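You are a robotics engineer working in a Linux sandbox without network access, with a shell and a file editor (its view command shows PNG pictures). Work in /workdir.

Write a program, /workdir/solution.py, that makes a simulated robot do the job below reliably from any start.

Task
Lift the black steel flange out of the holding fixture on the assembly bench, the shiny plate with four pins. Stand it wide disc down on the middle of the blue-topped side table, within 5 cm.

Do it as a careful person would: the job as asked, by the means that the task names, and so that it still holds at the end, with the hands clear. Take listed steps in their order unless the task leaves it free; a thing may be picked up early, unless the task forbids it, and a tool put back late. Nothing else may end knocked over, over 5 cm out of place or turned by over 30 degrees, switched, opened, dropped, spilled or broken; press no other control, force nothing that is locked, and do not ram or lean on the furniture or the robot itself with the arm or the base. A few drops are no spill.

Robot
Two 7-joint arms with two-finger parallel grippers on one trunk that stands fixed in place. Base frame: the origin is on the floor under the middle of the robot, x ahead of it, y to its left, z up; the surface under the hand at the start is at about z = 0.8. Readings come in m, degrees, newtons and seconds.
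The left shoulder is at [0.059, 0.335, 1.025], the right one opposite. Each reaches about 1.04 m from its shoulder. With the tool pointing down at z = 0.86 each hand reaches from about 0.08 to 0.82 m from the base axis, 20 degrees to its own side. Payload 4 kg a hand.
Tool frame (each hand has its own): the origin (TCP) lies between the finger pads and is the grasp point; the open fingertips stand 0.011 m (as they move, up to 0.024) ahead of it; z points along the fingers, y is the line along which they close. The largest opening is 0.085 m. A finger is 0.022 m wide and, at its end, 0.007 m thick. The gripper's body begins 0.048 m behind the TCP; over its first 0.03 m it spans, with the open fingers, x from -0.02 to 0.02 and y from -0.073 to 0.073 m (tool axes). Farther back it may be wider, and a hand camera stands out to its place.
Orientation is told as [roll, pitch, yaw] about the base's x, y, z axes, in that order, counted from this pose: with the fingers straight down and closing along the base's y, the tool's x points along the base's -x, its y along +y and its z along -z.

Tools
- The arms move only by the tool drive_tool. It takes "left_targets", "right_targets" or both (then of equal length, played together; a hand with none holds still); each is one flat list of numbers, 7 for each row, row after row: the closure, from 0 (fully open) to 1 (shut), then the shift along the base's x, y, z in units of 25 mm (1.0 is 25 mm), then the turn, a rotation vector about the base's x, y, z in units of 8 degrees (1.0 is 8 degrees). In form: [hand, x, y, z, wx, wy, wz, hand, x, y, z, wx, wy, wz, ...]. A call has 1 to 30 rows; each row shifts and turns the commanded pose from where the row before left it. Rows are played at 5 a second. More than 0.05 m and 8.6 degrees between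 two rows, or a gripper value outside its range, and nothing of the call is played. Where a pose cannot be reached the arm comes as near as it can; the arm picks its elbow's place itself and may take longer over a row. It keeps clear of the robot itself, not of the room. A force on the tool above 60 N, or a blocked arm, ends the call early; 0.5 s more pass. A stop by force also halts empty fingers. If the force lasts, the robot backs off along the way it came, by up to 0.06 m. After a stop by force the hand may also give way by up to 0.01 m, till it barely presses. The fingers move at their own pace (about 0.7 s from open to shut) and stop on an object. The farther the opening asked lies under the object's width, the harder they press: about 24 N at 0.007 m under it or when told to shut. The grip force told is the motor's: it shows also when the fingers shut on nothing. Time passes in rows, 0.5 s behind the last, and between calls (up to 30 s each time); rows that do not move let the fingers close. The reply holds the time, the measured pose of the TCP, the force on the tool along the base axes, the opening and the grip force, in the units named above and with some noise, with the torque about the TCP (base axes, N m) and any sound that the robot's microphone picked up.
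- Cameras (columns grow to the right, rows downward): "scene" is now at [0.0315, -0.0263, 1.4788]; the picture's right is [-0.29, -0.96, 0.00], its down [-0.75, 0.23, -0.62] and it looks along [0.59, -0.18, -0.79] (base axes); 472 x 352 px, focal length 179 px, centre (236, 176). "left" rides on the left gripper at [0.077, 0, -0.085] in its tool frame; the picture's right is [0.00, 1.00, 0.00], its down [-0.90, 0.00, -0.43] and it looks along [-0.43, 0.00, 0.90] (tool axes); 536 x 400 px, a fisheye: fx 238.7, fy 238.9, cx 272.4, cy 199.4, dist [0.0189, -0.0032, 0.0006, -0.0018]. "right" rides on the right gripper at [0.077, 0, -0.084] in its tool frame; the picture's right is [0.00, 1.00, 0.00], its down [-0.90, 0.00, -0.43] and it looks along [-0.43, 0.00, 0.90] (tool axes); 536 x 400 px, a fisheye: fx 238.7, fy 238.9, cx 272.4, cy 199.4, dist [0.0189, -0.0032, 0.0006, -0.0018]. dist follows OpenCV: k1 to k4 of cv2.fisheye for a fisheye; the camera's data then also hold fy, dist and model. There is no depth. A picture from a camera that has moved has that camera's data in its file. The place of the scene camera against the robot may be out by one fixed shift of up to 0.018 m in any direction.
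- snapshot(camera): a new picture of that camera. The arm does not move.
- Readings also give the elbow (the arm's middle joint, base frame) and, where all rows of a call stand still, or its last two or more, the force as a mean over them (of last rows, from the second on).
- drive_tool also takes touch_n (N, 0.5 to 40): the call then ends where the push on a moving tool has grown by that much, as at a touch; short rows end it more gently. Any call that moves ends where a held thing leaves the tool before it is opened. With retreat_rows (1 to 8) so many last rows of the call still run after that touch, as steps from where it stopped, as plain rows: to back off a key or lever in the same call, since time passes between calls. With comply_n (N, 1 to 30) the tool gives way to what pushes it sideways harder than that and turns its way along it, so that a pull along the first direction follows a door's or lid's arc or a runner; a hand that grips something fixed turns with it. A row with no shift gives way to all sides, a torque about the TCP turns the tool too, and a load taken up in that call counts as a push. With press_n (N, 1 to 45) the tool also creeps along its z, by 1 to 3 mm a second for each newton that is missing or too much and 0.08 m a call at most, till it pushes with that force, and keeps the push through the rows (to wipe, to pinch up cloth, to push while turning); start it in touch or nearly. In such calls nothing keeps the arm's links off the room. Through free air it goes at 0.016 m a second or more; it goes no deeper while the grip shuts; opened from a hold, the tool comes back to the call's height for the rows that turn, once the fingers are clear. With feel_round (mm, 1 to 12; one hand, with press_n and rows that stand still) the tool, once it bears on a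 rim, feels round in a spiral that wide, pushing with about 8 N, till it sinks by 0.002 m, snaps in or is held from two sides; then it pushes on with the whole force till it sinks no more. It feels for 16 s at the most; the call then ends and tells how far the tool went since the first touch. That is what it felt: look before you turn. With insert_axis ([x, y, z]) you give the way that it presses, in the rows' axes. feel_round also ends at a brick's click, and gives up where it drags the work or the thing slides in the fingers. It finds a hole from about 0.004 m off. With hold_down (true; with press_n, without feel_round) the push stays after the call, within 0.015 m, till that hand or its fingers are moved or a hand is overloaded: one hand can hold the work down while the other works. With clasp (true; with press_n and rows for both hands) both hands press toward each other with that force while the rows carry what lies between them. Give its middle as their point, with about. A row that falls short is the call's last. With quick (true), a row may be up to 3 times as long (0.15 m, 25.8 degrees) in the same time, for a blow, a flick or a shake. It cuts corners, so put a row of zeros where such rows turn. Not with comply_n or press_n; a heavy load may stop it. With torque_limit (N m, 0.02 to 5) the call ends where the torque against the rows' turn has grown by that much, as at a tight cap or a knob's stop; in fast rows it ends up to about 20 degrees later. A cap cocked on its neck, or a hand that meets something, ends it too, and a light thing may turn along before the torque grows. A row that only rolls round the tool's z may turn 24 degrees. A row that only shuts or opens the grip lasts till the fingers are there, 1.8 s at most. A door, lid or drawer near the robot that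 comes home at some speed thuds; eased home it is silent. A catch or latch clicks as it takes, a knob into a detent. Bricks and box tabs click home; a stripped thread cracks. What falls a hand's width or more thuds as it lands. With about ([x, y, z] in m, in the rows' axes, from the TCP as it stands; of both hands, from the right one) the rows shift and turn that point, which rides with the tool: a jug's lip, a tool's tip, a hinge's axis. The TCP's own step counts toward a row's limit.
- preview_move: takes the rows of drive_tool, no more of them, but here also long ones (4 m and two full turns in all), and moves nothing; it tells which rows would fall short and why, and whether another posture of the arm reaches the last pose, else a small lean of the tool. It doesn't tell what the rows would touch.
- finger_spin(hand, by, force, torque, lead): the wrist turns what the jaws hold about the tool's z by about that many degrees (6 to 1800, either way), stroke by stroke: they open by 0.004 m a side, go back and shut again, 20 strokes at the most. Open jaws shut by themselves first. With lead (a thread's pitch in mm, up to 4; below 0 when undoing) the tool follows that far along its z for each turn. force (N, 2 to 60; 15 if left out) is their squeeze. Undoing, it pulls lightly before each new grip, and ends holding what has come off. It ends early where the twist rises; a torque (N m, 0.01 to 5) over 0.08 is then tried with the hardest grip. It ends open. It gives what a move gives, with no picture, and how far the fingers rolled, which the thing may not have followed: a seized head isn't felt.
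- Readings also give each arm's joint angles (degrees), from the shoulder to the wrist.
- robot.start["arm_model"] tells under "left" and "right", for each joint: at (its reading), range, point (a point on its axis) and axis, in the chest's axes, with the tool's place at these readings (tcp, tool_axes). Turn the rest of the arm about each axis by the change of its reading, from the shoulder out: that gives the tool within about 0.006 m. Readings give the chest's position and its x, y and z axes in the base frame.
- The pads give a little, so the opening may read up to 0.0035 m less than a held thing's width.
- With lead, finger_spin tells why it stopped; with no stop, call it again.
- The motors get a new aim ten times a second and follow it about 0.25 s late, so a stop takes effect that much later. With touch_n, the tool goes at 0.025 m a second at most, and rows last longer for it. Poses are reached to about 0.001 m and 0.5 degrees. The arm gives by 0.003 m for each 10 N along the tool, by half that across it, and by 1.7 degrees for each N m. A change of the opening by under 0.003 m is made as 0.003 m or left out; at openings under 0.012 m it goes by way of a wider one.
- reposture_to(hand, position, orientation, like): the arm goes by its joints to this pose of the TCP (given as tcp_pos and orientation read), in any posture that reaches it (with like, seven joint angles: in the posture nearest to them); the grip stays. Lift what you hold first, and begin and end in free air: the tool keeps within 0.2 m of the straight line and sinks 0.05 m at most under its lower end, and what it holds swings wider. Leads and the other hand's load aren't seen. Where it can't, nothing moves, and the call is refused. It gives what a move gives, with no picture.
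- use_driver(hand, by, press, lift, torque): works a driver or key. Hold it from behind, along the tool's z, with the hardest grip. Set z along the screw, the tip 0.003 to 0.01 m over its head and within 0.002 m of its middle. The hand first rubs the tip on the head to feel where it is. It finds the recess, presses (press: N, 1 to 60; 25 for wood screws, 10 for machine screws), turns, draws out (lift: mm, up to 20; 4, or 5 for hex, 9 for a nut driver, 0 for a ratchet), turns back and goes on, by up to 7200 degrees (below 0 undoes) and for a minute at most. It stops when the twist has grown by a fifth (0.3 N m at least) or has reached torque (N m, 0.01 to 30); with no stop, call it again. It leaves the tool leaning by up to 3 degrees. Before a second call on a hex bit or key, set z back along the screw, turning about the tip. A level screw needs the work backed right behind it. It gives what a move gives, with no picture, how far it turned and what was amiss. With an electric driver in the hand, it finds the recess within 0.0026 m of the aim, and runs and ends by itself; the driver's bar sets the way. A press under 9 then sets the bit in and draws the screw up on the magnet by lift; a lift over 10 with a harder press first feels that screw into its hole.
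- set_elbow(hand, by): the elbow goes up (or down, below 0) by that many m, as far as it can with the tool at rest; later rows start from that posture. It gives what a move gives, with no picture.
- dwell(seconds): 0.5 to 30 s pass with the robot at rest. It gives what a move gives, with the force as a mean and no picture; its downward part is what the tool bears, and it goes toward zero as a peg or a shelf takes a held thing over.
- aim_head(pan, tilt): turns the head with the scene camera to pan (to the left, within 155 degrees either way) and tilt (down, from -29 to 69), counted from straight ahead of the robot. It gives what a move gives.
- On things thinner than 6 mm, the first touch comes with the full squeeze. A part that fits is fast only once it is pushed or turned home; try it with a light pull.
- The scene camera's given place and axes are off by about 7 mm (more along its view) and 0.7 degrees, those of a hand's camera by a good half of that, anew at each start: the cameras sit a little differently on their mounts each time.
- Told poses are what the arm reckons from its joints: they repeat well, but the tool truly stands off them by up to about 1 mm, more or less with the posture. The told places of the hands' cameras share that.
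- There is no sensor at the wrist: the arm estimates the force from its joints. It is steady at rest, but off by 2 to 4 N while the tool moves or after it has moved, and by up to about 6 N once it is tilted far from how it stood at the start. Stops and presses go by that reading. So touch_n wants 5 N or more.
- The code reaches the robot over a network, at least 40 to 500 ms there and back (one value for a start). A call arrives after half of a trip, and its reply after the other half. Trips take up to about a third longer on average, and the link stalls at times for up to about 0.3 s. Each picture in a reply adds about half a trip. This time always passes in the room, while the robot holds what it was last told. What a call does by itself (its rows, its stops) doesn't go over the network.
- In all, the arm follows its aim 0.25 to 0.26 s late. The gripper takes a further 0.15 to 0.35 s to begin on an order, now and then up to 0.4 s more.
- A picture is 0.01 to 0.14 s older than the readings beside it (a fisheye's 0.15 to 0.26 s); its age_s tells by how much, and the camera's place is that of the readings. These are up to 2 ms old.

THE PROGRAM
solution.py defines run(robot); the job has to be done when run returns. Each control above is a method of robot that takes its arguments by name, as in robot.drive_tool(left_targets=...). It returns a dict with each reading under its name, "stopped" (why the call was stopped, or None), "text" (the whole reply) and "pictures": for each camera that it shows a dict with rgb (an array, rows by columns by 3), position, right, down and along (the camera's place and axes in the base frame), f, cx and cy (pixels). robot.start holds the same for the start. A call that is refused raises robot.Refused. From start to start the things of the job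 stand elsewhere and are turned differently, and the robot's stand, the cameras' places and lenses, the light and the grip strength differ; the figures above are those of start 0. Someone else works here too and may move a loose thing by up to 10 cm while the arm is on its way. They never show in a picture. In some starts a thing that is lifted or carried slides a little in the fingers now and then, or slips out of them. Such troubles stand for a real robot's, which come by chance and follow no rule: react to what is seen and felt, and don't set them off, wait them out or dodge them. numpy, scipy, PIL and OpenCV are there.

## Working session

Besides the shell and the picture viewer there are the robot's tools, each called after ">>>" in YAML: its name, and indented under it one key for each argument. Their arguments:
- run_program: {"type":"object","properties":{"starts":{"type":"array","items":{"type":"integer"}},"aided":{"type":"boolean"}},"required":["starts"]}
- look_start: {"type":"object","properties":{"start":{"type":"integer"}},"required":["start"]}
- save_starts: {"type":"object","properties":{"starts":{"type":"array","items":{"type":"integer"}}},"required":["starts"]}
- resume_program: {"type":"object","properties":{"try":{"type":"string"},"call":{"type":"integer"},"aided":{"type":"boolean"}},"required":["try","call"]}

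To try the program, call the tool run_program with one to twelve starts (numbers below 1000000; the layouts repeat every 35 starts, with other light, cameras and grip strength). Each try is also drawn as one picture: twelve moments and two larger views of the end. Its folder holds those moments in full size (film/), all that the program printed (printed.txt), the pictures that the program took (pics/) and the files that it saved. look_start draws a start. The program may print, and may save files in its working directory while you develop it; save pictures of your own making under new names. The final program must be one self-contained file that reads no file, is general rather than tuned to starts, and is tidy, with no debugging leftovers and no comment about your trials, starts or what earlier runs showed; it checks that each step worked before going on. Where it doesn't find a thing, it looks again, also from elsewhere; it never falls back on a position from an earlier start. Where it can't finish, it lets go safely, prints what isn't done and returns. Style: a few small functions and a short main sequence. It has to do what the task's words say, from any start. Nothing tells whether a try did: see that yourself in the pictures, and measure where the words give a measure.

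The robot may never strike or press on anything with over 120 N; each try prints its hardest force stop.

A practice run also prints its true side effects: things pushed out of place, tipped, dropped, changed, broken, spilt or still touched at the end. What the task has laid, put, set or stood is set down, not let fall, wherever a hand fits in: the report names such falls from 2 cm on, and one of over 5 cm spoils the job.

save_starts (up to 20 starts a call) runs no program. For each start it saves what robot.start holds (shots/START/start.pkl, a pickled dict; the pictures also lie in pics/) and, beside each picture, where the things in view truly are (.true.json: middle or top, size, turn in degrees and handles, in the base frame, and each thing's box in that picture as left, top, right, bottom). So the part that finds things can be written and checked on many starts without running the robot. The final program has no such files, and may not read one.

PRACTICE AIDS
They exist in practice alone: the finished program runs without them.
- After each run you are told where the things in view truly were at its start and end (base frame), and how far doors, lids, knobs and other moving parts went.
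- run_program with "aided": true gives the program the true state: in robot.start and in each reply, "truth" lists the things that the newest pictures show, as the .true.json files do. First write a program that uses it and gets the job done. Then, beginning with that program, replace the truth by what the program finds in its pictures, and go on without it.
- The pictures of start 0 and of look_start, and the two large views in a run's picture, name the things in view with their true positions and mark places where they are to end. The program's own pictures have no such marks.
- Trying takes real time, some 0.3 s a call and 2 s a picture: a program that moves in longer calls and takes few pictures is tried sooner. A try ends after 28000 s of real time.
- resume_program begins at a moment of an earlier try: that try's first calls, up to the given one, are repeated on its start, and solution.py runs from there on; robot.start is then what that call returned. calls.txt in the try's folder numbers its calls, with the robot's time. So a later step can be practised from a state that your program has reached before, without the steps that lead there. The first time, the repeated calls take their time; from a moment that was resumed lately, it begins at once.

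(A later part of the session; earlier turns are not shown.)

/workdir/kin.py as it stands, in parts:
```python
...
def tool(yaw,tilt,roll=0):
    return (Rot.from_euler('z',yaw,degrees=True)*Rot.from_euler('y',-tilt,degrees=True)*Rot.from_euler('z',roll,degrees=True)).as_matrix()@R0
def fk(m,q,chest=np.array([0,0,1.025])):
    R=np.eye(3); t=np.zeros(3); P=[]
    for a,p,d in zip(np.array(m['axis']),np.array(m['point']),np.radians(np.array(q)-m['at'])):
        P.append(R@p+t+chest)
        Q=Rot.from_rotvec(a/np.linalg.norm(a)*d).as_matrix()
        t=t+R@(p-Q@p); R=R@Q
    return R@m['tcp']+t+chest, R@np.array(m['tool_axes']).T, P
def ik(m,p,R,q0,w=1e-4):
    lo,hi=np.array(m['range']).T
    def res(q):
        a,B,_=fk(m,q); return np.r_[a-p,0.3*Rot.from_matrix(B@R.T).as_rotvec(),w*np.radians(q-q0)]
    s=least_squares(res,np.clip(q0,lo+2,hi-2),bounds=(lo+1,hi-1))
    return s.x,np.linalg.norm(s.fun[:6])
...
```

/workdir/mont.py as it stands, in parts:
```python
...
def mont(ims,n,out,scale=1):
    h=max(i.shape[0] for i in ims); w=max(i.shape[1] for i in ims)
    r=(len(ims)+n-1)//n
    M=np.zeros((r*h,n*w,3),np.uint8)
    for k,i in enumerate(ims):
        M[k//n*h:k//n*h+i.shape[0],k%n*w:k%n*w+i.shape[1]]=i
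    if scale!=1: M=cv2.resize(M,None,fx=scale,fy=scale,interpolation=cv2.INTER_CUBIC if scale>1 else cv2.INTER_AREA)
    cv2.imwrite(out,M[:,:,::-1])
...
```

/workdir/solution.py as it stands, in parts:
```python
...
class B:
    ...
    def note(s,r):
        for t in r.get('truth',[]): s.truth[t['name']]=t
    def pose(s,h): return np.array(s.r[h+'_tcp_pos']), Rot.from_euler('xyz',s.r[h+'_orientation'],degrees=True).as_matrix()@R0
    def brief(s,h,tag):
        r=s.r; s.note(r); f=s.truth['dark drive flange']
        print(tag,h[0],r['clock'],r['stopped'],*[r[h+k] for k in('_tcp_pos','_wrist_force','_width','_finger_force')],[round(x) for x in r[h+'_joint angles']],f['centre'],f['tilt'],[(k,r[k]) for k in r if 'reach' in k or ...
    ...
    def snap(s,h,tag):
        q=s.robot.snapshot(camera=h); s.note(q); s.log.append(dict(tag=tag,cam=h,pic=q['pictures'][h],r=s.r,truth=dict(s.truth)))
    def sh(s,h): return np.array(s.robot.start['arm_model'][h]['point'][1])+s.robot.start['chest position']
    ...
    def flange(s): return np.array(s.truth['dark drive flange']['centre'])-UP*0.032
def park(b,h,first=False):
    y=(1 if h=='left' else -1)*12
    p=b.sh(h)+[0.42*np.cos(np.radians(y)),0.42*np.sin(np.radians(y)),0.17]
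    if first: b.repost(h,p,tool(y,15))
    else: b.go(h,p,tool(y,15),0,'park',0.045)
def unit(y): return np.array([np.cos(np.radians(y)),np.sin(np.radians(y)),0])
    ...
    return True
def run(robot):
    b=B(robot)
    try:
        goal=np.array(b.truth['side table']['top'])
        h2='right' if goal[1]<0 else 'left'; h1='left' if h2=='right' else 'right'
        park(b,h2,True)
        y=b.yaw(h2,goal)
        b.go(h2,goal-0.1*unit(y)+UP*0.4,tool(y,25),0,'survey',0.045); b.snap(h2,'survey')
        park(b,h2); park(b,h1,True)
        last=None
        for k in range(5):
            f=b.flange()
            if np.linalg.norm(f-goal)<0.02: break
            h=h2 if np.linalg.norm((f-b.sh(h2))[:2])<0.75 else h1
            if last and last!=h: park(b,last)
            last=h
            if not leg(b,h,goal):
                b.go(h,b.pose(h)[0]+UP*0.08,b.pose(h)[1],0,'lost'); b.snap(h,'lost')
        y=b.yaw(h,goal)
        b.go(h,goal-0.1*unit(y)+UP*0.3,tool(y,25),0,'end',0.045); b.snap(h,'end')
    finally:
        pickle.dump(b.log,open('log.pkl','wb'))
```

```bash
cd /workdir; head -n 34 runs/005_start2/printed.txt | sed -e 's/the commanded pose now[^[]*//' | cut -c1-260
```

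```text
repost r 8.1 None [0.4698, -0.4223, 1.1955] [2.2, 0.9, -3.0] 0.0853 0.1 [-28, 5, -17, 76, 2, 84, -1] [0.79, 0.3, 0.902] 0 []
survey r 9.4 None [0.5605, -0.3642, 1.1994] [1.4, -2.4, -2.3] 0.0853 0.2 [-24, 10, -25, 74, 5, 73, -3] [0.79, 0.3, 0.902] 0 []
park r 11.3 None [0.4688, -0.4233, 1.1954] [0.2, -1.4, 1.4] 0.0853 0.1 [-31, 4, -20, 77, 2, 84, 0] [0.79, 0.3, 0.902] 0 []
repost l 19.0 None [0.4697, 0.4219, 1.195] [-2.5, -0.8, 2.1] 0.0853 0.1 [-26, 4, -14, 77, 1, 84, 0] [0.79, 0.3, 0.902] 0 []
look1 l 21.7 None [0.6504, 0.3081, 1.0899] [-1.2, -2.4, 1.8] 0.0853 0.2 [-14, 23, -24, 77, 13, 57, -9] [0.79, 0.3, 0.902] 0 []
look2 l 23.9 None [0.7555, 0.3012, 1.005] [-0.4, -0.6, 0.1] 0.0853 0.1 [-9, 40, -23, 65, 20, 53, -11] [0.79, 0.3, 0.902] 0 []
tilt 15
hover l 25.6 None [0.7905, 0.2999, 0.9805] [-1.1, -0.2, 0.8] 0.0724 0.0 [-4, 55, -21, 36, 19, 76, -6] [0.79, 0.3, 0.902] 0 []
down l 30.1 None [0.7903, 0.2994, 0.9127] [-1.9, -0.7, 1.1] 0.0724 0.1 [-5, 56, -20, 46, 19, 65, -8] [0.79, 0.3, 0.902] 0 []
close l 32.5 None [0.7902, 0.2993, 0.9126] [-1.2, 0.3, 1.1] 0.0479 38.5 [-5, 56, -20, 46, 19, 65, -8] [0.79, 0.3, 0.903] 0 []
lift l 35.8 stopped in row 10 (left hand): the arm was blocked; the commanded pose is now the measured one [0.781, 0.3, 0.9122] [-1.2, 1.0, -10.5] 0.0479 38.3 [-2, 64, -18, 25, 16, 86, -4] [0.778, 0.3, 0.903] 0 []
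weigh l 37.1 None [0.781, 0.3005, 0.9122] [-2.6, -0.8, -9.7] 0.0479 38.3 [-2, 64, -18, 25, 16, 86, -4] [0.778, 0.301, 0.903] 0 []
carry l 39.3 stopped in row 6 (left hand): the arm was blocked (hand on something outside); the commanded pose is now the measured one [0.77, 0.292, 0.9266] [0.5, 3.4, -9.4] 0.0464 32.5 [1, 57, -19, 40, 26, 77, -7] [0.77, 0.294, 0.915] 13 []
lower l 41.4 stopped in row 5 (left hand): the force on the tool passed its limit at 61 N (the readings are from after the stop); the commanded pose is now the measured one [0.7697, 0.2895, 0.9318] [3.0, 0.7, -10.6] 0.0464 32.9 [2, 57, -20, 40, 30, 77, -9] [0.
touch l 42.8 stopped in row 1 (left hand): the force on the tool changed by as much as was asked; [0.7691, 0.2898, 0.9314] [2.1, 0.1, -9.8] 0.0464 32.7 [2, 57, -20, 40, 29, 77, -9] [0.769, 0.293, 0.918] 15 []
rest l 44.1 None [0.7693, 0.2897, 0.9314] [4.3, -1.5, -8.2] 0.0464 33.1 [2, 57, -20, 40, 30, 77, -9] [0.77, 0.293, 0.918] 15 []
open l 47.3 None [0.7705, 0.2922, 0.9336] [0.4, 3.6, 2.0] 0.085 0.0 [2, 57, -20, 40, 29, 78, -9] [0.776, 0.299, 0.902] 0 []
up l 49.8 None [0.749, 0.3126, 1.0328] [-1.9, 0.9, 2.7] 0.0853 0.1 [-23, 51, -45, 46, 16, 74, 47] [0.776, 0.299, 0.902] 0 []
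look1 l 52.7 None [0.636, 0.3066, 1.0899] [-2.3, 1.1, 1.6] 0.0853 0.0 [-19, 22, -31, 80, 16, 56, -11] [0.776, 0.299, 0.902] 0 []
look2 l 54.9 None [0.7426, 0.3008, 1.0046] [-1.3, -3.1, 1.4] 0.0853 0.0 [-11, 39, -26, 67, 22, 53, -12] [0.776, 0.299, 0.902] 0 []
tilt 15
hover l 56.4 None [0.7763, 0.2992, 0.9801] [-1.9, -0.1, 2.5] 0.072 0.0 [-6, 52, -24, 42, 21, 73, -8] [0.776, 0.299, 0.902] 0 []
down l 60.2 None [0.7755, 0.2987, 0.9126] [-2.0, 0.0, 0.5] 0.072 0.1 [-7, 54, -25, 52, 24, 63, -11] [0.776, 0.299, 0.902] 0 []
close l 63.0 None [0.7753, 0.2986, 0.9136] [-0.7, 0.7, 3.2] 0.0468 38.3 [-7, 54, -26, 52, 24, 63, -11] [0.775, 0.299, 0.902] 0 []
lift l 66.9 None [0.7773, 0.2992, 1.0287] [-0.6, 0.4, -10.2] 0.0464 36.0 [-4, 53, -25, 31, 22, 84, -6] [0.776, 0.3, 1.017] 4 []
weigh l 69.0 None [0.7768, 0.2986, 1.0263] [-0.5, 0.1, -9.3] 0.0464 36.7 [-4, 53, -25, 32, 22, 83, -7] [0.776, 0.299, 1.014] 4 []
carry l 75.4 None [0.5086, -0.2411, 1.019] [-2.9, 0.4, -10.9] 0.0464 36.5 [45, 56, -33, 28, 29, 85, -8] [0.508, -0.24, 1.007] 4 []
lower l 77.9 None [0.5067, -0.2396, 0.8726] [-1.0, -0.4, -10.5] 0.0464 36.4 [40, 60, -32, 50, 32, 64, -14] [0.506, -0.238, 0.861] 3 []
touch l 82.4 None [0.5129, -0.2456, 0.8513] [-1.5, 0.1, -10.9] 0.0464 36.3 [40, 60, -31, 54, 33, 57, -16] [0.513, -0.245, 0.839] 5 []
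rest l 83.8 None [0.513, -0.2454, 0.8509] [-1.5, 0.3, -11.0] 0.0464 36.2 [40, 60, -31, 54, 33, 57, -16] [0.513, -0.244, 0.839] 5 []
open l 86.9 None [0.5138, -0.2451, 0.8503] [-0.6, -0.3, 1.7] 0.0853 0.0 [40, 60, -31, 54, 33, 56, -16] [0.516, -0.246, 0.832] 0 []
up l 88.7 None [0.495, -0.2214, 0.9512] [-3.2, -0.8, 0.3] 0.0853 0.0 [36, 45, -32, 69, 32, 48, -19] [0.516, -0.246, 0.832] 0 []
park l 93.1 None [0.4694, 0.4218, 1.1938] [-2.6, -0.5, 1.7] 0.0853 0.2 [-22, 4, -10, 77, 1, 84, 0] [0.516, -0.246, 0.832] 0 []
look1 r 95.3 None [0.3777, -0.2735, 1.0205] [0.1, 0.5, -1.0] 0.0853 0.0 [-22, -14, -24, 128, -14, 41, 18] [0.516, -0.246, 0.832] 0 []
```

View /workdir/runs/005_start2/film.png

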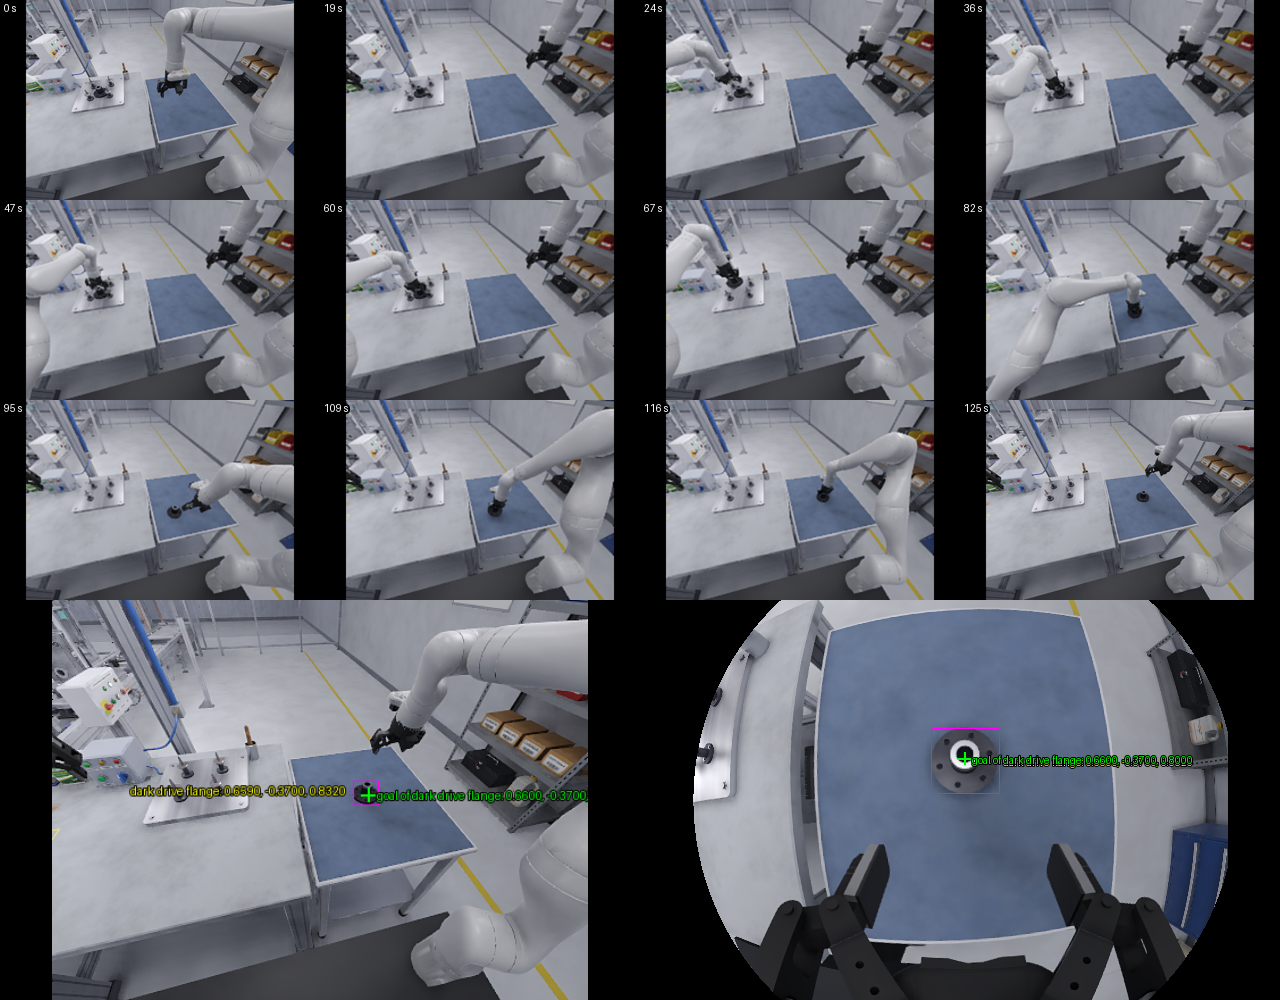

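```bash
cd /workdir; head -20 runs/005_start2/calls.txt | tr '\n' ';'; python3 -c "
import pickle,mont,cv2
L=pickle.load(open('runs/005_start2/log.pkl','rb'))
ims=[]
for e in L:
    i=e['pic']['rgb'].copy(); cv2.putText(i,e['tag'],(5,20),0,.7,(255,0,0),2); ims.append(i)
mont.mont([ims[k] for k in (0,3,4,5,6,7,14,15,16,17,19,23)],4,'v/a.png',0.8)
print([e['tag'] for e in L]); print(L[6]['r']['text'])
"
```

```text
1 8.1 s reposture_to;2 9.4 s drive_tool;3 9.7 s snapshot;4 11.3 s drive_tool;5 19.0 s reposture_to;6 21.7 s drive_tool;7 21.9 s snapshot;8 23.9 s drive_tool;9 24.2 s snapshot;10 25.6 s drive_tool;11 25.9 s snapshot;12 30.1 s drive_tool;13 30.4 s snapshot;14 32.5 s drive_tool;15 32.7 s snapshot;16 35.8 s drive_tool;17 37.1 s drive_tool;18 37.4 s snapshot;19 39.3 s drive_tool;20 39.5 s snapshot;['survey', 'look1', 'look2', 'hover', 'down', 'closed', 'lifted', 'carried', 'set', 'after', 'look1', 'look2', 'hover', 'down', 'closed', 'lifted', 'carried', 'set', 'after', 'look1', 'look2', 'hover', 'down', 'closed', 'lifted', 'carried', 'set', 'after', 'end']
clock: 37.1
left_tcp_pos: [0.781, 0.3005, 0.9122]
left_orientation: [0.5, 5.9, 177.3]
left_wrist_force: [-2.6, -0.8, -9.7]
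left_mean force: [-2.48, -0.48, -9.94]
left_moment: [-0.08, -0.47, -0.04]
left_width: 0.0479
left_finger_force: 38.3
left_joint angles: [-1.5, 64.2, -18.5, 25.4, 16.5, 85.7, -3.6]
left_elbow: [0.438, 0.3459, 1.2101]
right_tcp_pos: [0.4697, -0.4229, 1.1948]
right_orientation: [0.2, 15.2, 168.3]
right_wrist_force: [1.2, -2.3, -1.1]
right_mean force: [1.27, -2.31, -1.13]
right_moment: [0.28, -0.04, 0.03]
right_width: 0.0853
right_finger_force: 0.0
right_joint angles: [-30.9, 4.6, -20.0, 76.7, 1.9, 83.7, -0.4]
right_elbow: [0.0839, -0.3511, 1.4441]
left joints allow a turn about the tool's z of: [180.0, -180.0]
chest position: [0.0004, 0.0, 1.0249]
chest axes: [[1.0, 0.0, -0.0002], [0.0, 1.0, -0.0001], [0.0002, 0.0001, 1.0]]
head pan, tilt: [-12.7, 46.1]
stops so far: 1
```

View /workdir/v/a.png

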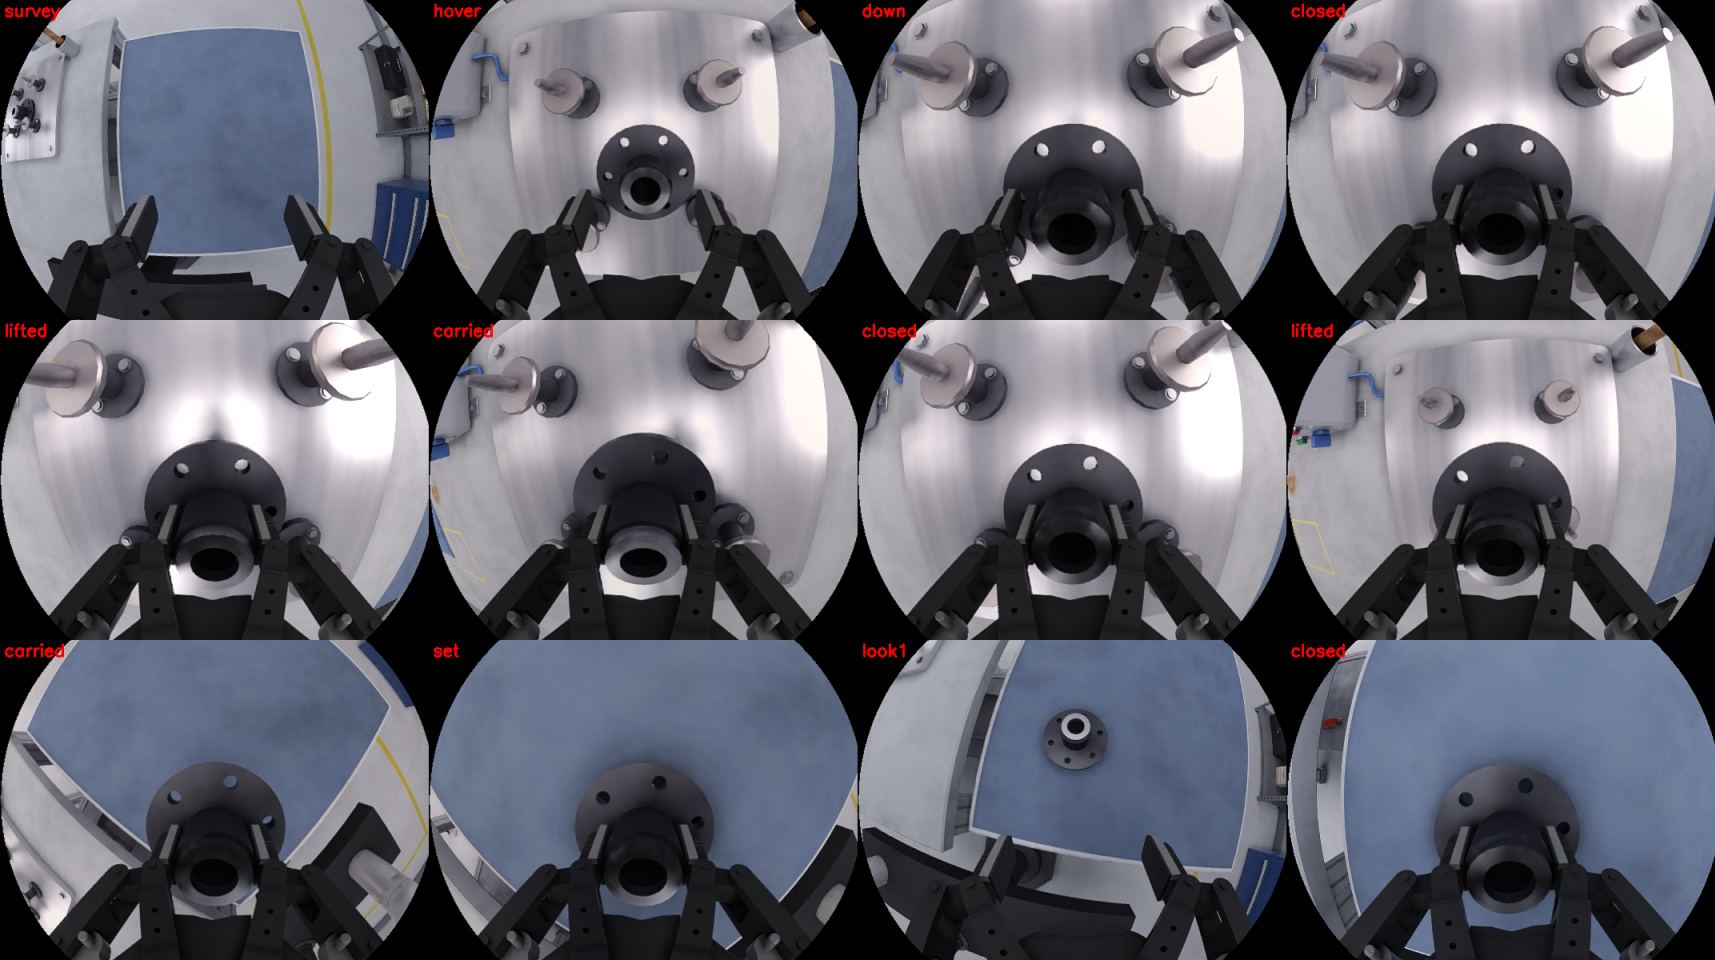

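```bash
cd /workdir; cat >> kin.py <<'E'
E
cat > tq.py <<'E'
from kin import *
st=pickle.load(open('shots/2/start.pkl','rb')); np.set_printoptions(precision=2,suppress=True,linewidth=150)
def torque(m,q,load=1.25):
    tcp,R,P=fk(m,q); u=lambda a,b:(b-a)/np.linalg.norm(b-a)
    S,E,W=P[1],P[3],P[5]
    M=[(1.1636,S+0.0996*u(S,E)),(1.1636,S+0.328*u(S,E)),(0.93,E+0.0755*u(E,W)),(0.678,E+0.272*u(E,W)),(0.678,W+0.0455*R[:,2]),(0.5,W+0.136*R[:,2]),(1.0,W+0.22*R[:,2]),(load,tcp)]
    mom=sum(np.cross(p-S,[0,0,-9.81*k]) for k,p in M)
    q1=np.radians(q[0]-m['at'][0]); ax=Rot.from_rotvec(np.array(m['axis'][0])*q1).apply(m['axis'][1])
    return mom@ax
if __name__=='__main__':
    m=st['arm_model']['left']
    for n,q in [('fail start',[-5,56,-20,46,19,65,-8]),('fail end',[-2,64,-18,25,16,86,-4]),('ok start',[-7,54,-26,52,24,63,-11]),('creep',[-4,53,-25,31,22,84,-6]),('creep2',[45,56,-33,28,29,85,-8]),('low',[40,60,-32,50,32,64,-14]),('lowok',[40,60,-31,54,33,57,-16])]:
        print(n,torque(m,np.array(q,float)))
    for d in (0.6,0.65,0.7,0.73,0.76,0.785,0.83,0.88):
      for z in (0.913,1.03):
        out=[]
        for tilt in (15,20,25,30,35,40,45,50,60,70,80):
            q,e=ik(m,np.array([0.06+d,0.335,z]),tool(0,tilt,180),np.array([0,50,0,70,0,40,0.]),1e-3)
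            out.append(torque(m,q) if e<3e-3 else 0)
        print(d,z,np.array(out))
E
python3 tq.py
```

```text
fail start 35.4251195791349
fail end 36.64922031774287
ok start 34.30207464596164
creep 34.659425696502645
creep2 35.26171772806077
low 35.055645155240164
lowok 35.09386808959328
0.6 0.913 [28.18 27.4  26.69 26.05 25.5  25.06 24.73 24.52 24.5  24.94 25.62]
0.6 1.03 [27.51 26.6  25.75 24.96 24.25 23.63 23.11 22.71 22.31 22.5  20.77]
0.65 0.913 [30.95 30.16 29.43 28.77 28.19 27.71 27.34 27.08 26.9  27.14 27.66]
0.65 1.03 [30.47 29.54 28.67 27.87 27.15 26.52 25.98 25.56 25.07 25.12 22.56]
0.7 0.913 [33.74 32.92 32.17 31.48 30.88 30.37 29.95 29.64 29.34 29.43 29.81]
0.7 1.03 [33.5  32.51 31.61 30.78 30.04 29.38 28.83 28.37 27.82 27.74 28.12]
0.73 0.913 [35.44 34.59 33.82 33.12 32.5  31.96 31.53 31.19 30.82 30.84 31.14]
0.73 1.03 [35.43 34.33 33.38 32.53 31.77 31.1  30.53 30.06 29.45 29.32 29.61]
0.76 0.913 [37.17 36.28 35.48 34.75 34.11 33.56 33.1  32.74 32.31 32.26 32.5 ]
0.76 1.03 [ 0.   36.25 35.2  34.3  33.51 32.82 32.22 31.74 31.09 30.89 31.11]
0.785 0.913 [38.72 37.71 36.87 36.13 35.47 34.9  34.42 34.04 33.56 33.45 33.64]
0.785 1.03 [ 0.    0.   36.77 35.8  34.97 34.25 33.64 33.14 32.45 32.21 32.37]
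0.83 0.913 [ 0.    0.   39.47 38.63 37.92 37.31 36.8  36.38 35.82 35.62 35.72]
0.83 1.03 [ 0.    0.    0.   38.7  37.66 36.87 36.21 35.66 34.9  34.58 34.64]
0.88 0.913 [ 0.    0.    0.    0.   40.72 40.03 39.46 38.99 38.35 38.06 38.06]
0.88 1.03 [ 0.    0.    0.    0.    0.   39.93 39.12 38.5  37.64 37.22 37.19]
```

```bash
cd /workdir; cp solution.py aided1.py; sed -n 36,44p runs/005_start2/calls.txt | tr '\n' ';'; python3 - <<'E'
s=open('aided1.py').read()
s=s[:s.index('def run(robot)')]+'''
def run(robot):
    b=B(robot); h='left'; b.brief(h,'start')
    y=-48; S=b.sh(h)
    cmd=list(b.pose(h))
    def go(p,R,tag,step=0.015):
        p0,Ra=cmd; d=np.array(p)-p0; w=Rot.from_matrix(R@Ra.T).as_rotvec(degrees=True)
        n=int(min(27,max(1,np.ceil(np.linalg.norm(d)/step),np.ceil(np.linalg.norm(w)/5))))
        b.r=robot.drive_tool(left_targets=[float(x) for x in [1,*(d/n/0.025),*(w/n/8)]*n]+[1,0,0,0,0,0,0]*2)
        e=b.pose(h)[0]-p
        print(tag,np.round(e*1000,1),b.r['left_joint angles'],b.r['left_wrist_force'],(b.r['stopped'] or '')[:50],b.r['left_width'])
        cmd[:]=b.pose(h) if b.r['stopped'] else (np.array(p),R)
        return np.linalg.norm(e)
    def at(d,z): return np.r_[(S+d*unit(y))[:2],z]
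    for tilt,ds in ((20,(0.70,0.72,0.74,0.76,0.78)),(35,(0.74,0.76,0.78,0.80,0.82))):
        go(at(0.66,0.95),tool(y,tilt),'home')
        for d in ds:
            go(at(d,0.92),tool(y,tilt),f'{tilt} {d} out')
            if go(at(d,0.95),tool(y,tilt),f'{tilt} {d} up',0.005)>0.02: break
    print(b.r['text'])
'''
open('solution.py','w').write(s)
E
```

```text
36 63.0 s drive_tool;37 63.2 s snapshot;38 66.9 s drive_tool;39 69.0 s drive_tool;40 69.2 s snapshot;41 75.4 s drive_tool;42 75.6 s snapshot;43 77.9 s drive_tool;44 82.4 s drive_tool;
```

>>> resume_program:
  try: "005_start2"
  call: 41
  aided: true

```text
start 2: the program ran to its end; ended at 123 s after 18 calls; force stops 1, the hardest at 61 N; side effects: flange is still touched; picture: runs/006_start2/film.png
truly, at the start (base frame, m): dark drive flange middle [0.79, 0.3, 0.902], turned -90.0 degrees; side table top [0.66, -0.37, 0.8], turned -90.0 degrees
truly, at the end (base frame, m): dark drive flange middle [0.583, -0.252, 0.834], turned -123.0 degrees; side table top [0.66, -0.37, 0.8], turned -90.0 degrees
truly, parts that move: air valve turns from 0 (shut) to 90 (open) degrees: 0 at the start, 0 to 0 on the way, 0 at the end; check button slides from 0 (shut) to 4 (open) mm: -0 at the start, -0 to -0 on the way, -0 at the end
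.9] [35.9, 53.8, -31.1, 52.7, 30.4, 59.2, -14.4] [-2.1, -0.7, -12.4]  0.0464
20 0.74 up [1.1 0.1 8.4] [36.4, 52.7, -31.5, 49.2, 29.4, 63.5, -13.0] [-1.3, -0.3, -11.0]  0.0464
20 0.76 out [-10.7  10.3 -75.3] [37.7, 63.2, -29.7, 45.7, 28.8, 62.2, -11.8] [0.3, 0.7, -9.9] stopped in row 5 (left hand): the arm was blocked; 0.0464
20 0.76 up [ -13.3    9.2 -105.5] [39.1, 63.6, -27.8, 43.7, 27.3, 64.1, -11.0] [-2.1, -2.9, -9.2] stopped in row 19 (left hand): the arm was blocked 0.0464
home [-0.8  0.6 -1.9] [31.5, 34.4, -24.9, 92.2, 34.6, 24.4, -28.0] [-1.9, -2.0, -10.9]  0.0464
35 0.74 out [-1.   1.1 -3.1] [34.9, 45.6, -23.6, 77.1, 35.2, 28.0, -25.4] [0.0, -0.9, -11.5]  0.0464
35 0.74 up [-1.1  0.8 -2.4] [34.0, 43.9, -25.7, 74.9, 33.5, 32.1, -23.2] [-3.2, -0.6, -9.7]  0.0464
35 0.76 out [-0.5  0.9 -3.4] [35.4, 48.4, -24.4, 71.4, 34.1, 31.2, -23.1] [-1.7, -1.0, -10.0]  0.0464
35 0.76 up [-0.1  0.6 -3.2] [34.8, 46.7, -26.1, 69.1, 32.6, 35.3, -21.1] [-0.9, -0.6, -9.7]  0.0464
35 0.78 out [ 0.3  0.7 -1.1] [35.3, 51.3, -26.5, 65.5, 34.8, 34.9, -21.7] [0.7, 0.1, -11.5]  0.0464
35 0.78 up [-0.9  1.3 -9.4] [35.1, 50.3, -27.8, 63.3, 33.5, 38.7, -19.9] [-1.7, -0.9, -11.3]  0.0464
35 0.8 out [ -9.5   9.  -68.4] [36.4, 58.9, -26.2, 59.3, 32.8, 38.0, -18.7] [0.2, -2.6, -7.3] stopped in row 5 (left hand): the arm was blocked; 0.0464
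35 0.8 up [ -13.3    9.2 -103.8] [37.1, 59.7, -25.6, 57.4, 30.7, 40.5, -16.9] [-1.3, -1.9, -6.8] stopped in row 22 (left hand): the arm was blocked 0.0464
clock: 122.9
left_tcp_pos: [0.5811, -0.2504, 0.8462]
left_orientation: [1.6, 27.4, 132.8]
left_wrist_force: [-1.3, -1.9, -6.8]
left_mean force: [-1.36, -0.8, -9.88]
left_moment: [0.24, 0.06, 0.06]
left_width: 0.0464
left_finger_force: 36.3
left_joint angles: [37.1, 59.7, -25.6, 57.4, 30.7, 40.5, -16.9]
left_elbow: [0.3521, 0.116, 1.2389]
right_tcp_pos: [0.4696, -0.4233, 1.1941]
right_orientation: [0.2, 15.2, 168.3]
right_wrist_force: [1.3, 0.3, -1.0]
right_mean force: [0.85, 0.37, -0.82]
right_moment: [-0.1, -0.12, 0.05]
right_width: 0.0853
right_finger_force: 0.1
right_joint angles: [-30.9, 4.6, -19.8, 76.9, 1.8, 83.6, -0.3]
right_elbow: [0.0838, -0.351, 1.4439]
left joints allow a turn about the tool's z of: [210.0, -200.0]
chest position: [0.0003, -0.0001, 1.0249]
chest axes: [[1.0, 0.0, -0.0001], [0.0, 1.0, 0.0], [0.0001, 0.0, 1.0]]
head pan, tilt: [-12.7, 46.1]
stops so far: 7, the hardest at 61 N
stopped in row 22 (left hand): the arm was blocked; the commanded pose is now the measured one
```

```bash
cd /workdir; head -8 runs/006_start2/printed.txt | cut -c1-200; python3 -c "
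from tq import *
m=st['arm_model']['left']
for q in ([35.9, 53.8, -31.1, 52.7, 30.4, 59.2, -14.4],[36.4, 52.7, -31.5, 49.2, 29.4, 63.5, -13.0],[37.7, 56.5, -29.7, 45.7, 28.8, 62.2, -11.8],[35.4, 48.4, -24.4, 71.4, 34.1, 31.2, -23.1],[35.3, 51.3, -26.5, 65.5, 34.8, 34.9, -21.7],[35.1, 50.3, -27.8, 63.3, 33.5, 38.7, -19.9],[36.4, 54, -26.2, 59.3, 32.8, 38.0, -18.7]): print(q,torque(m,np.array(q)))
"
```

```text
start l 75.4 None [0.5084, -0.2411, 1.0189] [-2.9, 0.4, -10.9] 0.0464 35.9 [45, 56, -33, 28, 29, 85, -8] [0.508, -0.24, 1.007] 4 []
home [0.7 0.5 8.4] [29.9, 41.6, -34.1, 72.7, 30.1, 53.0, -19.2] [-1.3, -1.4, -13.1]  0.0464
20 0.7 out [0.3 0.2 7.5] [32.8, 48.3, -32.3, 65.2, 31.3, 53.5, -18.2] [-1.9, -3.7, -10.5]  0.0464
20 0.7 up [0.8 0.2 7.3] [32.9, 46.9, -33.0, 62.1, 30.1, 57.7, -16.7] [-2.2, 0.4, -11.2]  0.0464
20 0.72 out [0.5 0.3 7.5] [34.3, 50.9, -31.7, 59.4, 30.9, 56.2, -16.5] [-1.5, -0.5, -9.1]  0.0464
20 0.72 up [ 0.7 -0.   7.6] [34.6, 49.6, -32.2, 56.1, 29.8, 60.3, -15.0] [-1.6, 0.2, -9.6]  0.0464
20 0.74 out [0.8 0.  7.9] [35.9, 53.8, -31.1, 52.7, 30.4, 59.2, -14.4] [-2.1, -0.7, -12.4]  0.0464
20 0.74 up [1.1 0.1 8.4] [36.4, 52.7, -31.5, 49.2, 29.4, 63.5, -13.0] [-1.3, -0.3, -11.0]  0.0464
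[35.9, 53.8, -31.1, 52.7, 30.4, 59.2, -14.4] 34.511902144027246
[36.4, 52.7, -31.5, 49.2, 29.4, 63.5, -13.0] 34.45794871775816
[37.7, 56.5, -29.7, 45.7, 28.8, 62.2, -11.8] 35.703939281801276
[35.4, 48.4, -24.4, 71.4, 34.1, 31.2, -23.1] 33.43937684093658
[35.3, 51.3, -26.5, 65.5, 34.8, 34.9, -21.7] 34.53044371197023
[35.1, 50.3, -27.8, 63.3, 33.5, 38.7, -19.9] 34.404237635407256
[36.4, 54, -26.2, 59.3, 32.8, 38.0, -18.7] 35.71254377190522
```

```bash
cd /workdir; cat > sw.py <<'E'
from tq import *
S=np.array([0.06,0.335,1.025]); L1,L2,L3=0.4208,0.3143,0.31
def tau(p,R,sw,load=1.25):
    z=R[:,2]; W=p-L3*z; d=np.linalg.norm(W-S)
    if d>L1+L2-0.008: return np.nan,None
    u=(W-S)/d; a=(L1**2-L2**2+d*d)/(2*d); r=np.sqrt(L1**2-a*a)
    side=np.cross([0,0,1],u); side/=np.linalg.norm(side); up=np.cross(u,side)
    E=S+a*u+r*(np.cos(sw)*up+np.sin(sw)*side)
    e=(E-S)/L1; w=(W-E)/L2
    M=[(1.1636,S+0.0996*e),(1.1636,S+0.328*e),(0.93,E+0.0755*w),(0.678,E+0.272*w),(0.678,W+0.0455*z),(0.5,W+0.136*z),(1.0,W+0.22*z),(load,p)]
    az=np.r_[e[:2],0]/np.linalg.norm(e[:2])
    return 9.81*sum(k*(q-S)@az for k,q in M),E
if __name__=='__main__':
  for d in (0.785,):
    for tilt in (25,35,45,55):
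      print('d',d,'tilt',tilt)
      for yaw in (-40,-20,0,20,40):
        print(yaw,np.array([tau(S+[d,0,-0.11],tool(yaw,tilt,180),np.radians(sw))[0] for sw in (0,20,40,60,80,100,120)]))
  for tilt in (25,35,45,55): print(tilt,[np.round(tau(S+[0.785,0,-0.11],tool(0,tilt,180),np.radians(sw))[1],2) for sw in (0,40,60,80,100,120)])
E
python3 sw.py
```

```text
d 0.785 tilt 25
-40 [37.98 37.74 37.47 37.28 37.27 37.45 37.8 ]
-20 [37.14 36.85 36.41 36.11 36.09 36.4  36.94]
0 [36.86 36.68 36.29 36.01 36.03 36.37 36.94]
20 [37.14 37.14 36.95 36.8  36.85 37.14 37.59]
40 [37.98 38.1  38.13 38.15 38.23 38.4  38.62]
d 0.785 tilt 35
-40 [36.85 36.25 35.52 35.   34.88 35.19 35.85]
-20 [35.8  35.15 34.22 33.58 33.5  33.97 34.83]
0 [35.44 35.04 34.24 33.69 33.68 34.17 35.03]
20 [35.8  35.78 35.33 34.99 35.02 35.43 36.11]
40 [36.85 37.08 37.03 36.95 37.01 37.27 37.66]
d 0.785 tilt 45
-40 [36.01 35.05 33.9  33.07 32.83 33.18 34.02]
-20 [34.79 33.78 32.41 31.49 31.32 31.82 32.85]
0 [34.39 33.79 32.64 31.87 31.79 32.33 33.31]
20 [34.79 34.78 34.15 33.66 33.63 34.07 34.84]
40 [36.01 36.38 36.28 36.11 36.14 36.41 36.86]
d 0.785 tilt 55
-40 [35.44 34.19 32.7  31.6  31.19 31.46 32.35]
-20 [34.14 32.84 31.14 29.96 29.61 30.   31.04]
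0 [33.72 32.99 31.61 30.65 30.41 30.83 31.78]
20 [34.14 34.19 33.46 32.84 32.7  33.04 33.75]
40 [35.44 35.96 35.86 35.63 35.57 35.78 36.18]
25 [array([0.41, 0.34, 1.26]), array([0.42, 0.43, 1.23]), array([0.42, 0.46, 1.19]), array([0.44, 0.48, 1.15]), array([0.45, 0.48, 1.1 ]), array([0.46, 0.46, 1.06])]
35 [array([0.38, 0.34, 1.3 ]), array([0.39, 0.46, 1.25]), array([0.4, 0.5, 1.2]), array([0.42, 0.52, 1.14]), array([0.43, 0.52, 1.08]), array([0.45, 0.5 , 1.02])]
45 [array([0.37, 0.34, 1.31]), array([0.38, 0.48, 1.26]), array([0.39, 0.53, 1.2 ]), array([0.4 , 0.56, 1.13]), array([0.42, 0.56, 1.05]), array([0.43, 0.53, 0.98])]
55 [array([0.37, 0.34, 1.31]), array([0.37, 0.49, 1.26]), array([0.38, 0.55, 1.19]), array([0.39, 0.58, 1.11]), array([0.4 , 0.58, 1.03]), array([0.41, 0.55, 0.95])]
```

```bash
cd /workdir; python3 - <<'E'
s=open('aided1.py').read()
s=s[:s.index('def run(robot)')]+'''
def run(robot):
    b=B(robot); h='left'; S=b.sh(h)
    park(b,h,True)
    cmd=list(b.pose(h))
    def say(tag,p):
        b.note(b.r); f=b.truth['dark drive flange']
        print(tag,np.round((b.pose(h)[0]-p)*1000,1),[round(x,1) for x in b.r['left_joint angles']],b.r['left_elbow'],b.r['left_wrist_force'],(b.r['stopped'] or '')[:70],b.r['left_width'],f['centre'],f['tilt'])
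    def go(p,R,g,tag,step=0.015,**kw):
        p0,Ra=cmd; d=np.array(p)-p0; w=Rot.from_matrix(R@Ra.T).as_rotvec(degrees=True)
        n=int(min(27,max(1,np.ceil(np.linalg.norm(d)/step),np.ceil(np.linalg.norm(w)/5))))
        b.r=robot.drive_tool(left_targets=[float(x) for x in [g,*(d/n/0.025),*(w/n/8)]*n],**kw)
        say(tag,p)
        cmd[:]=b.pose(h) if b.r['stopped'] else (np.array(p),R)
        return np.linalg.norm(b.pose(h)[0]-p)
    def elbow(z):
        b.r=robot.set_elbow(hand=h,by=float(z-b.r['left_elbow'][2])); say('elbow',cmd[0]); print([l for l in b.r['text'].split('\\n') if 'elbow' in l])
    f=b.flange(); y=0; R=tool(y,37)
    go(f+UP*0.125,R,0.25,'hover',0.03)
    elbow(1.22); b.snap(h,'hover')
    f=b.flange()
    go(f+UP*0.056,R,0.25,'down',0.01,touch_n=10); b.snap(h,'down')
    elbow(1.15)
    go(cmd[0],R,1,'close'); b.snap(h,'closed')
    for k in range(4):
        if go(cmd[0]+UP*0.028,R,1,'lift',0.005)>0.015: break
    else:
        b.snap(h,'lifted')
        go(cmd[0]-[0.2,0,0],R,1,'back',0.02); b.snap(h,'back')
        go(cmd[0]-[0.,0.3,0],tool(-25,37),1,'side',0.02)
        go(cmd[0]-[0.,0.25,0],tool(-45,37),1,'side',0.02)
    pickle.dump(b.log,open('log.pkl','wb'))
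'''
open('solution.py','w').write(s)
E
```

```text
(no output)
```

>>> run_program:
  starts: [10]
  aided: true

```text
start 10: the program ran to its end; ended at 44 s after 18 calls; force stops 0; side effects: flange is still touched; picture: runs/007_start10/film.png
truly, at the start (base frame, m): dark drive flange middle [0.84, 0.25, 0.902], turned -90.0 degrees; side table top [0.71, -0.42, 0.8], turned -90.0 degrees
truly, at the end (base frame, m): dark drive flange middle [0.613, -0.281, 0.833], turned -139.0 degrees; side table top [0.71, -0.42, 0.8], turned -90.0 degrees
truly, parts that move: air valve turns from 0 (shut) to 90 (open) degrees: 0 at the start, 0 to 0 on the way, 0 at the end; check button slides from 0 (shut) to 4 (open) mm: -0 at the start, -0 to -0 on the way, -0 at the end
repost l 7.8 None [0.4702, 0.4221, 1.1946] [-0.6, 1.7, 1.3] 0.0853 0.0 [-32, 5, -21, 76, 2, 84, -1] [0.84, 0.25, 0.902] 0 []
hover [ 0.3 -0.2 -0.3] [-0.4, 46.0, -17.7, 60.2, 27.5, 40.3, -23.6] [0.3609, 0.338, 1.3181] [-2.3, 0.9, 1.3]  0.0643 [0.84, 0.25, 0.902] 0
elbow [ 0.1  0.  -0.8] [-17.4, 62.9, -75.7, 59.3, 84.8, 64.2, -44.5] [0.412, 0.4509, 1.222] [-0.9, 0.0, -0.4]  0.0643 [0.84, 0.25, 0.902] 0
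['left_elbow: [0.412, 0.4509, 1.222]', 'right_elbow: [0.135, -0.383, 1.4361]']
down [ 0.   0.4 -1.2] [-18.6, 66.8, -71.8, 65.5, 89.6, 58.2, -51.3] [0.4209, 0.4621, 1.196] [-0.6, 0.2, -0.4]  0.0643 [0.84, 0.25, 0.902] 0
elbow [ 0.  -0.4 -1.1] [-19.6, 73.8, -85.9, 65.4, 101.4, 67.7, -50.6] [0.4352, 0.476, 1.1481] [-0.4, 1.5, -0.8]  0.0643 [0.84, 0.25, 0.902] 0
['left_elbow: [0.4352, 0.476, 1.1481]', 'right_elbow: [0.135, -0.383, 1.4361]']
close [-0.1 -0.3 -0.7] [-19.6, 73.7, -85.8, 65.5, 101.4, 67.7, -50.7] [0.435, 0.4759, 1.1489] [-0.4, 0.7, -1.1]  0.0479 [0.84, 0.25, 0.903] 0
lift [-0.1 -0.2  1.2] [-19.0, 72.0, -88.3, 62.9, 99.8, 70.5, -47.9] [0.4327, 0.4701, 1.1609] [-0.8, 0.5, -13.8]  0.0479 [0.84, 0.25, 0.932] 0
lift [ 0.  -0.5 -0. ] [-18.2, 69.8, -88.7, 60.3, 97.5, 71.8, -45.7] [0.429, 0.464, 1.1761] [-1.2, 0.7, -12.9]  0.0479 [0.84, 0.249, 0.959] 0
lift [ 0.  -0.5  0.8] [-17.3, 67.6, -89.1, 57.3, 95.1, 73.3, -43.1] [0.426, 0.456, 1.1911] [0.2, -0.1, -13.2]  0.0479 [0.84, 0.249, 0.988] 0
lift [ 0.8 -0.1  0.3] [-16.0, 66.3, -91.2, 53.5, 94.7, 76.0, -40.2] [0.4241, 0.4471, 1.2] [-0.3, 0.7, -13.6]  0.0479 [0.841, 0.25, 1.015] 0
back [-0.1 -0.6 -0.2] [-35.2, 56.5, -99.7, 98.9, 90.1, 79.2, -70.1] [0.3359, 0.541, 1.262] [-0.8, 0.3, -12.8]  0.0476 [0.64, 0.25, 1.011] 0
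side [-0.3 -0.3 -0.3] [0.9, 60.5, -91.7, 77.6, 92.5, 76.6, -57.8] [0.423, 0.3361, 1.2371] [1.0, 0.0, -12.3]  0.0476 [0.639, -0.05, 1.011] 0
side [ -16.7    8.9 -183.4] [37.9, 82.5, -92.8, 24.4, 95.1, 73.8, -18.3] [0.396, 0.0829, 1.086] [1.2, -1.3, -6.8] stopped in row 13 (left hand): the arm was blocked; the commanded pose 0.0469 [0.613, -0.281, 0.833] 0
```

```bash
cd /workdir; python3 -c "
import pickle,mont,cv2
L=pickle.load(open('runs/007_start10/log.pkl','rb'))
ims=[]
for e in L:
    i=e['pic']['rgb'].copy(); cv2.putText(i,e['tag'],(5,20),0,.7,(255,0,0),2); ims.append(i)
ims+= [pickle.load(open(f'shots/{s}/start.pkl','rb'))['pictures'][c]['rgb'] for s,c in ((5,'right'),(9,'right'),(9,'left'))]
mont.mont(ims,4,'v/a.png',0.9)
"
```

```text
(no output)
```

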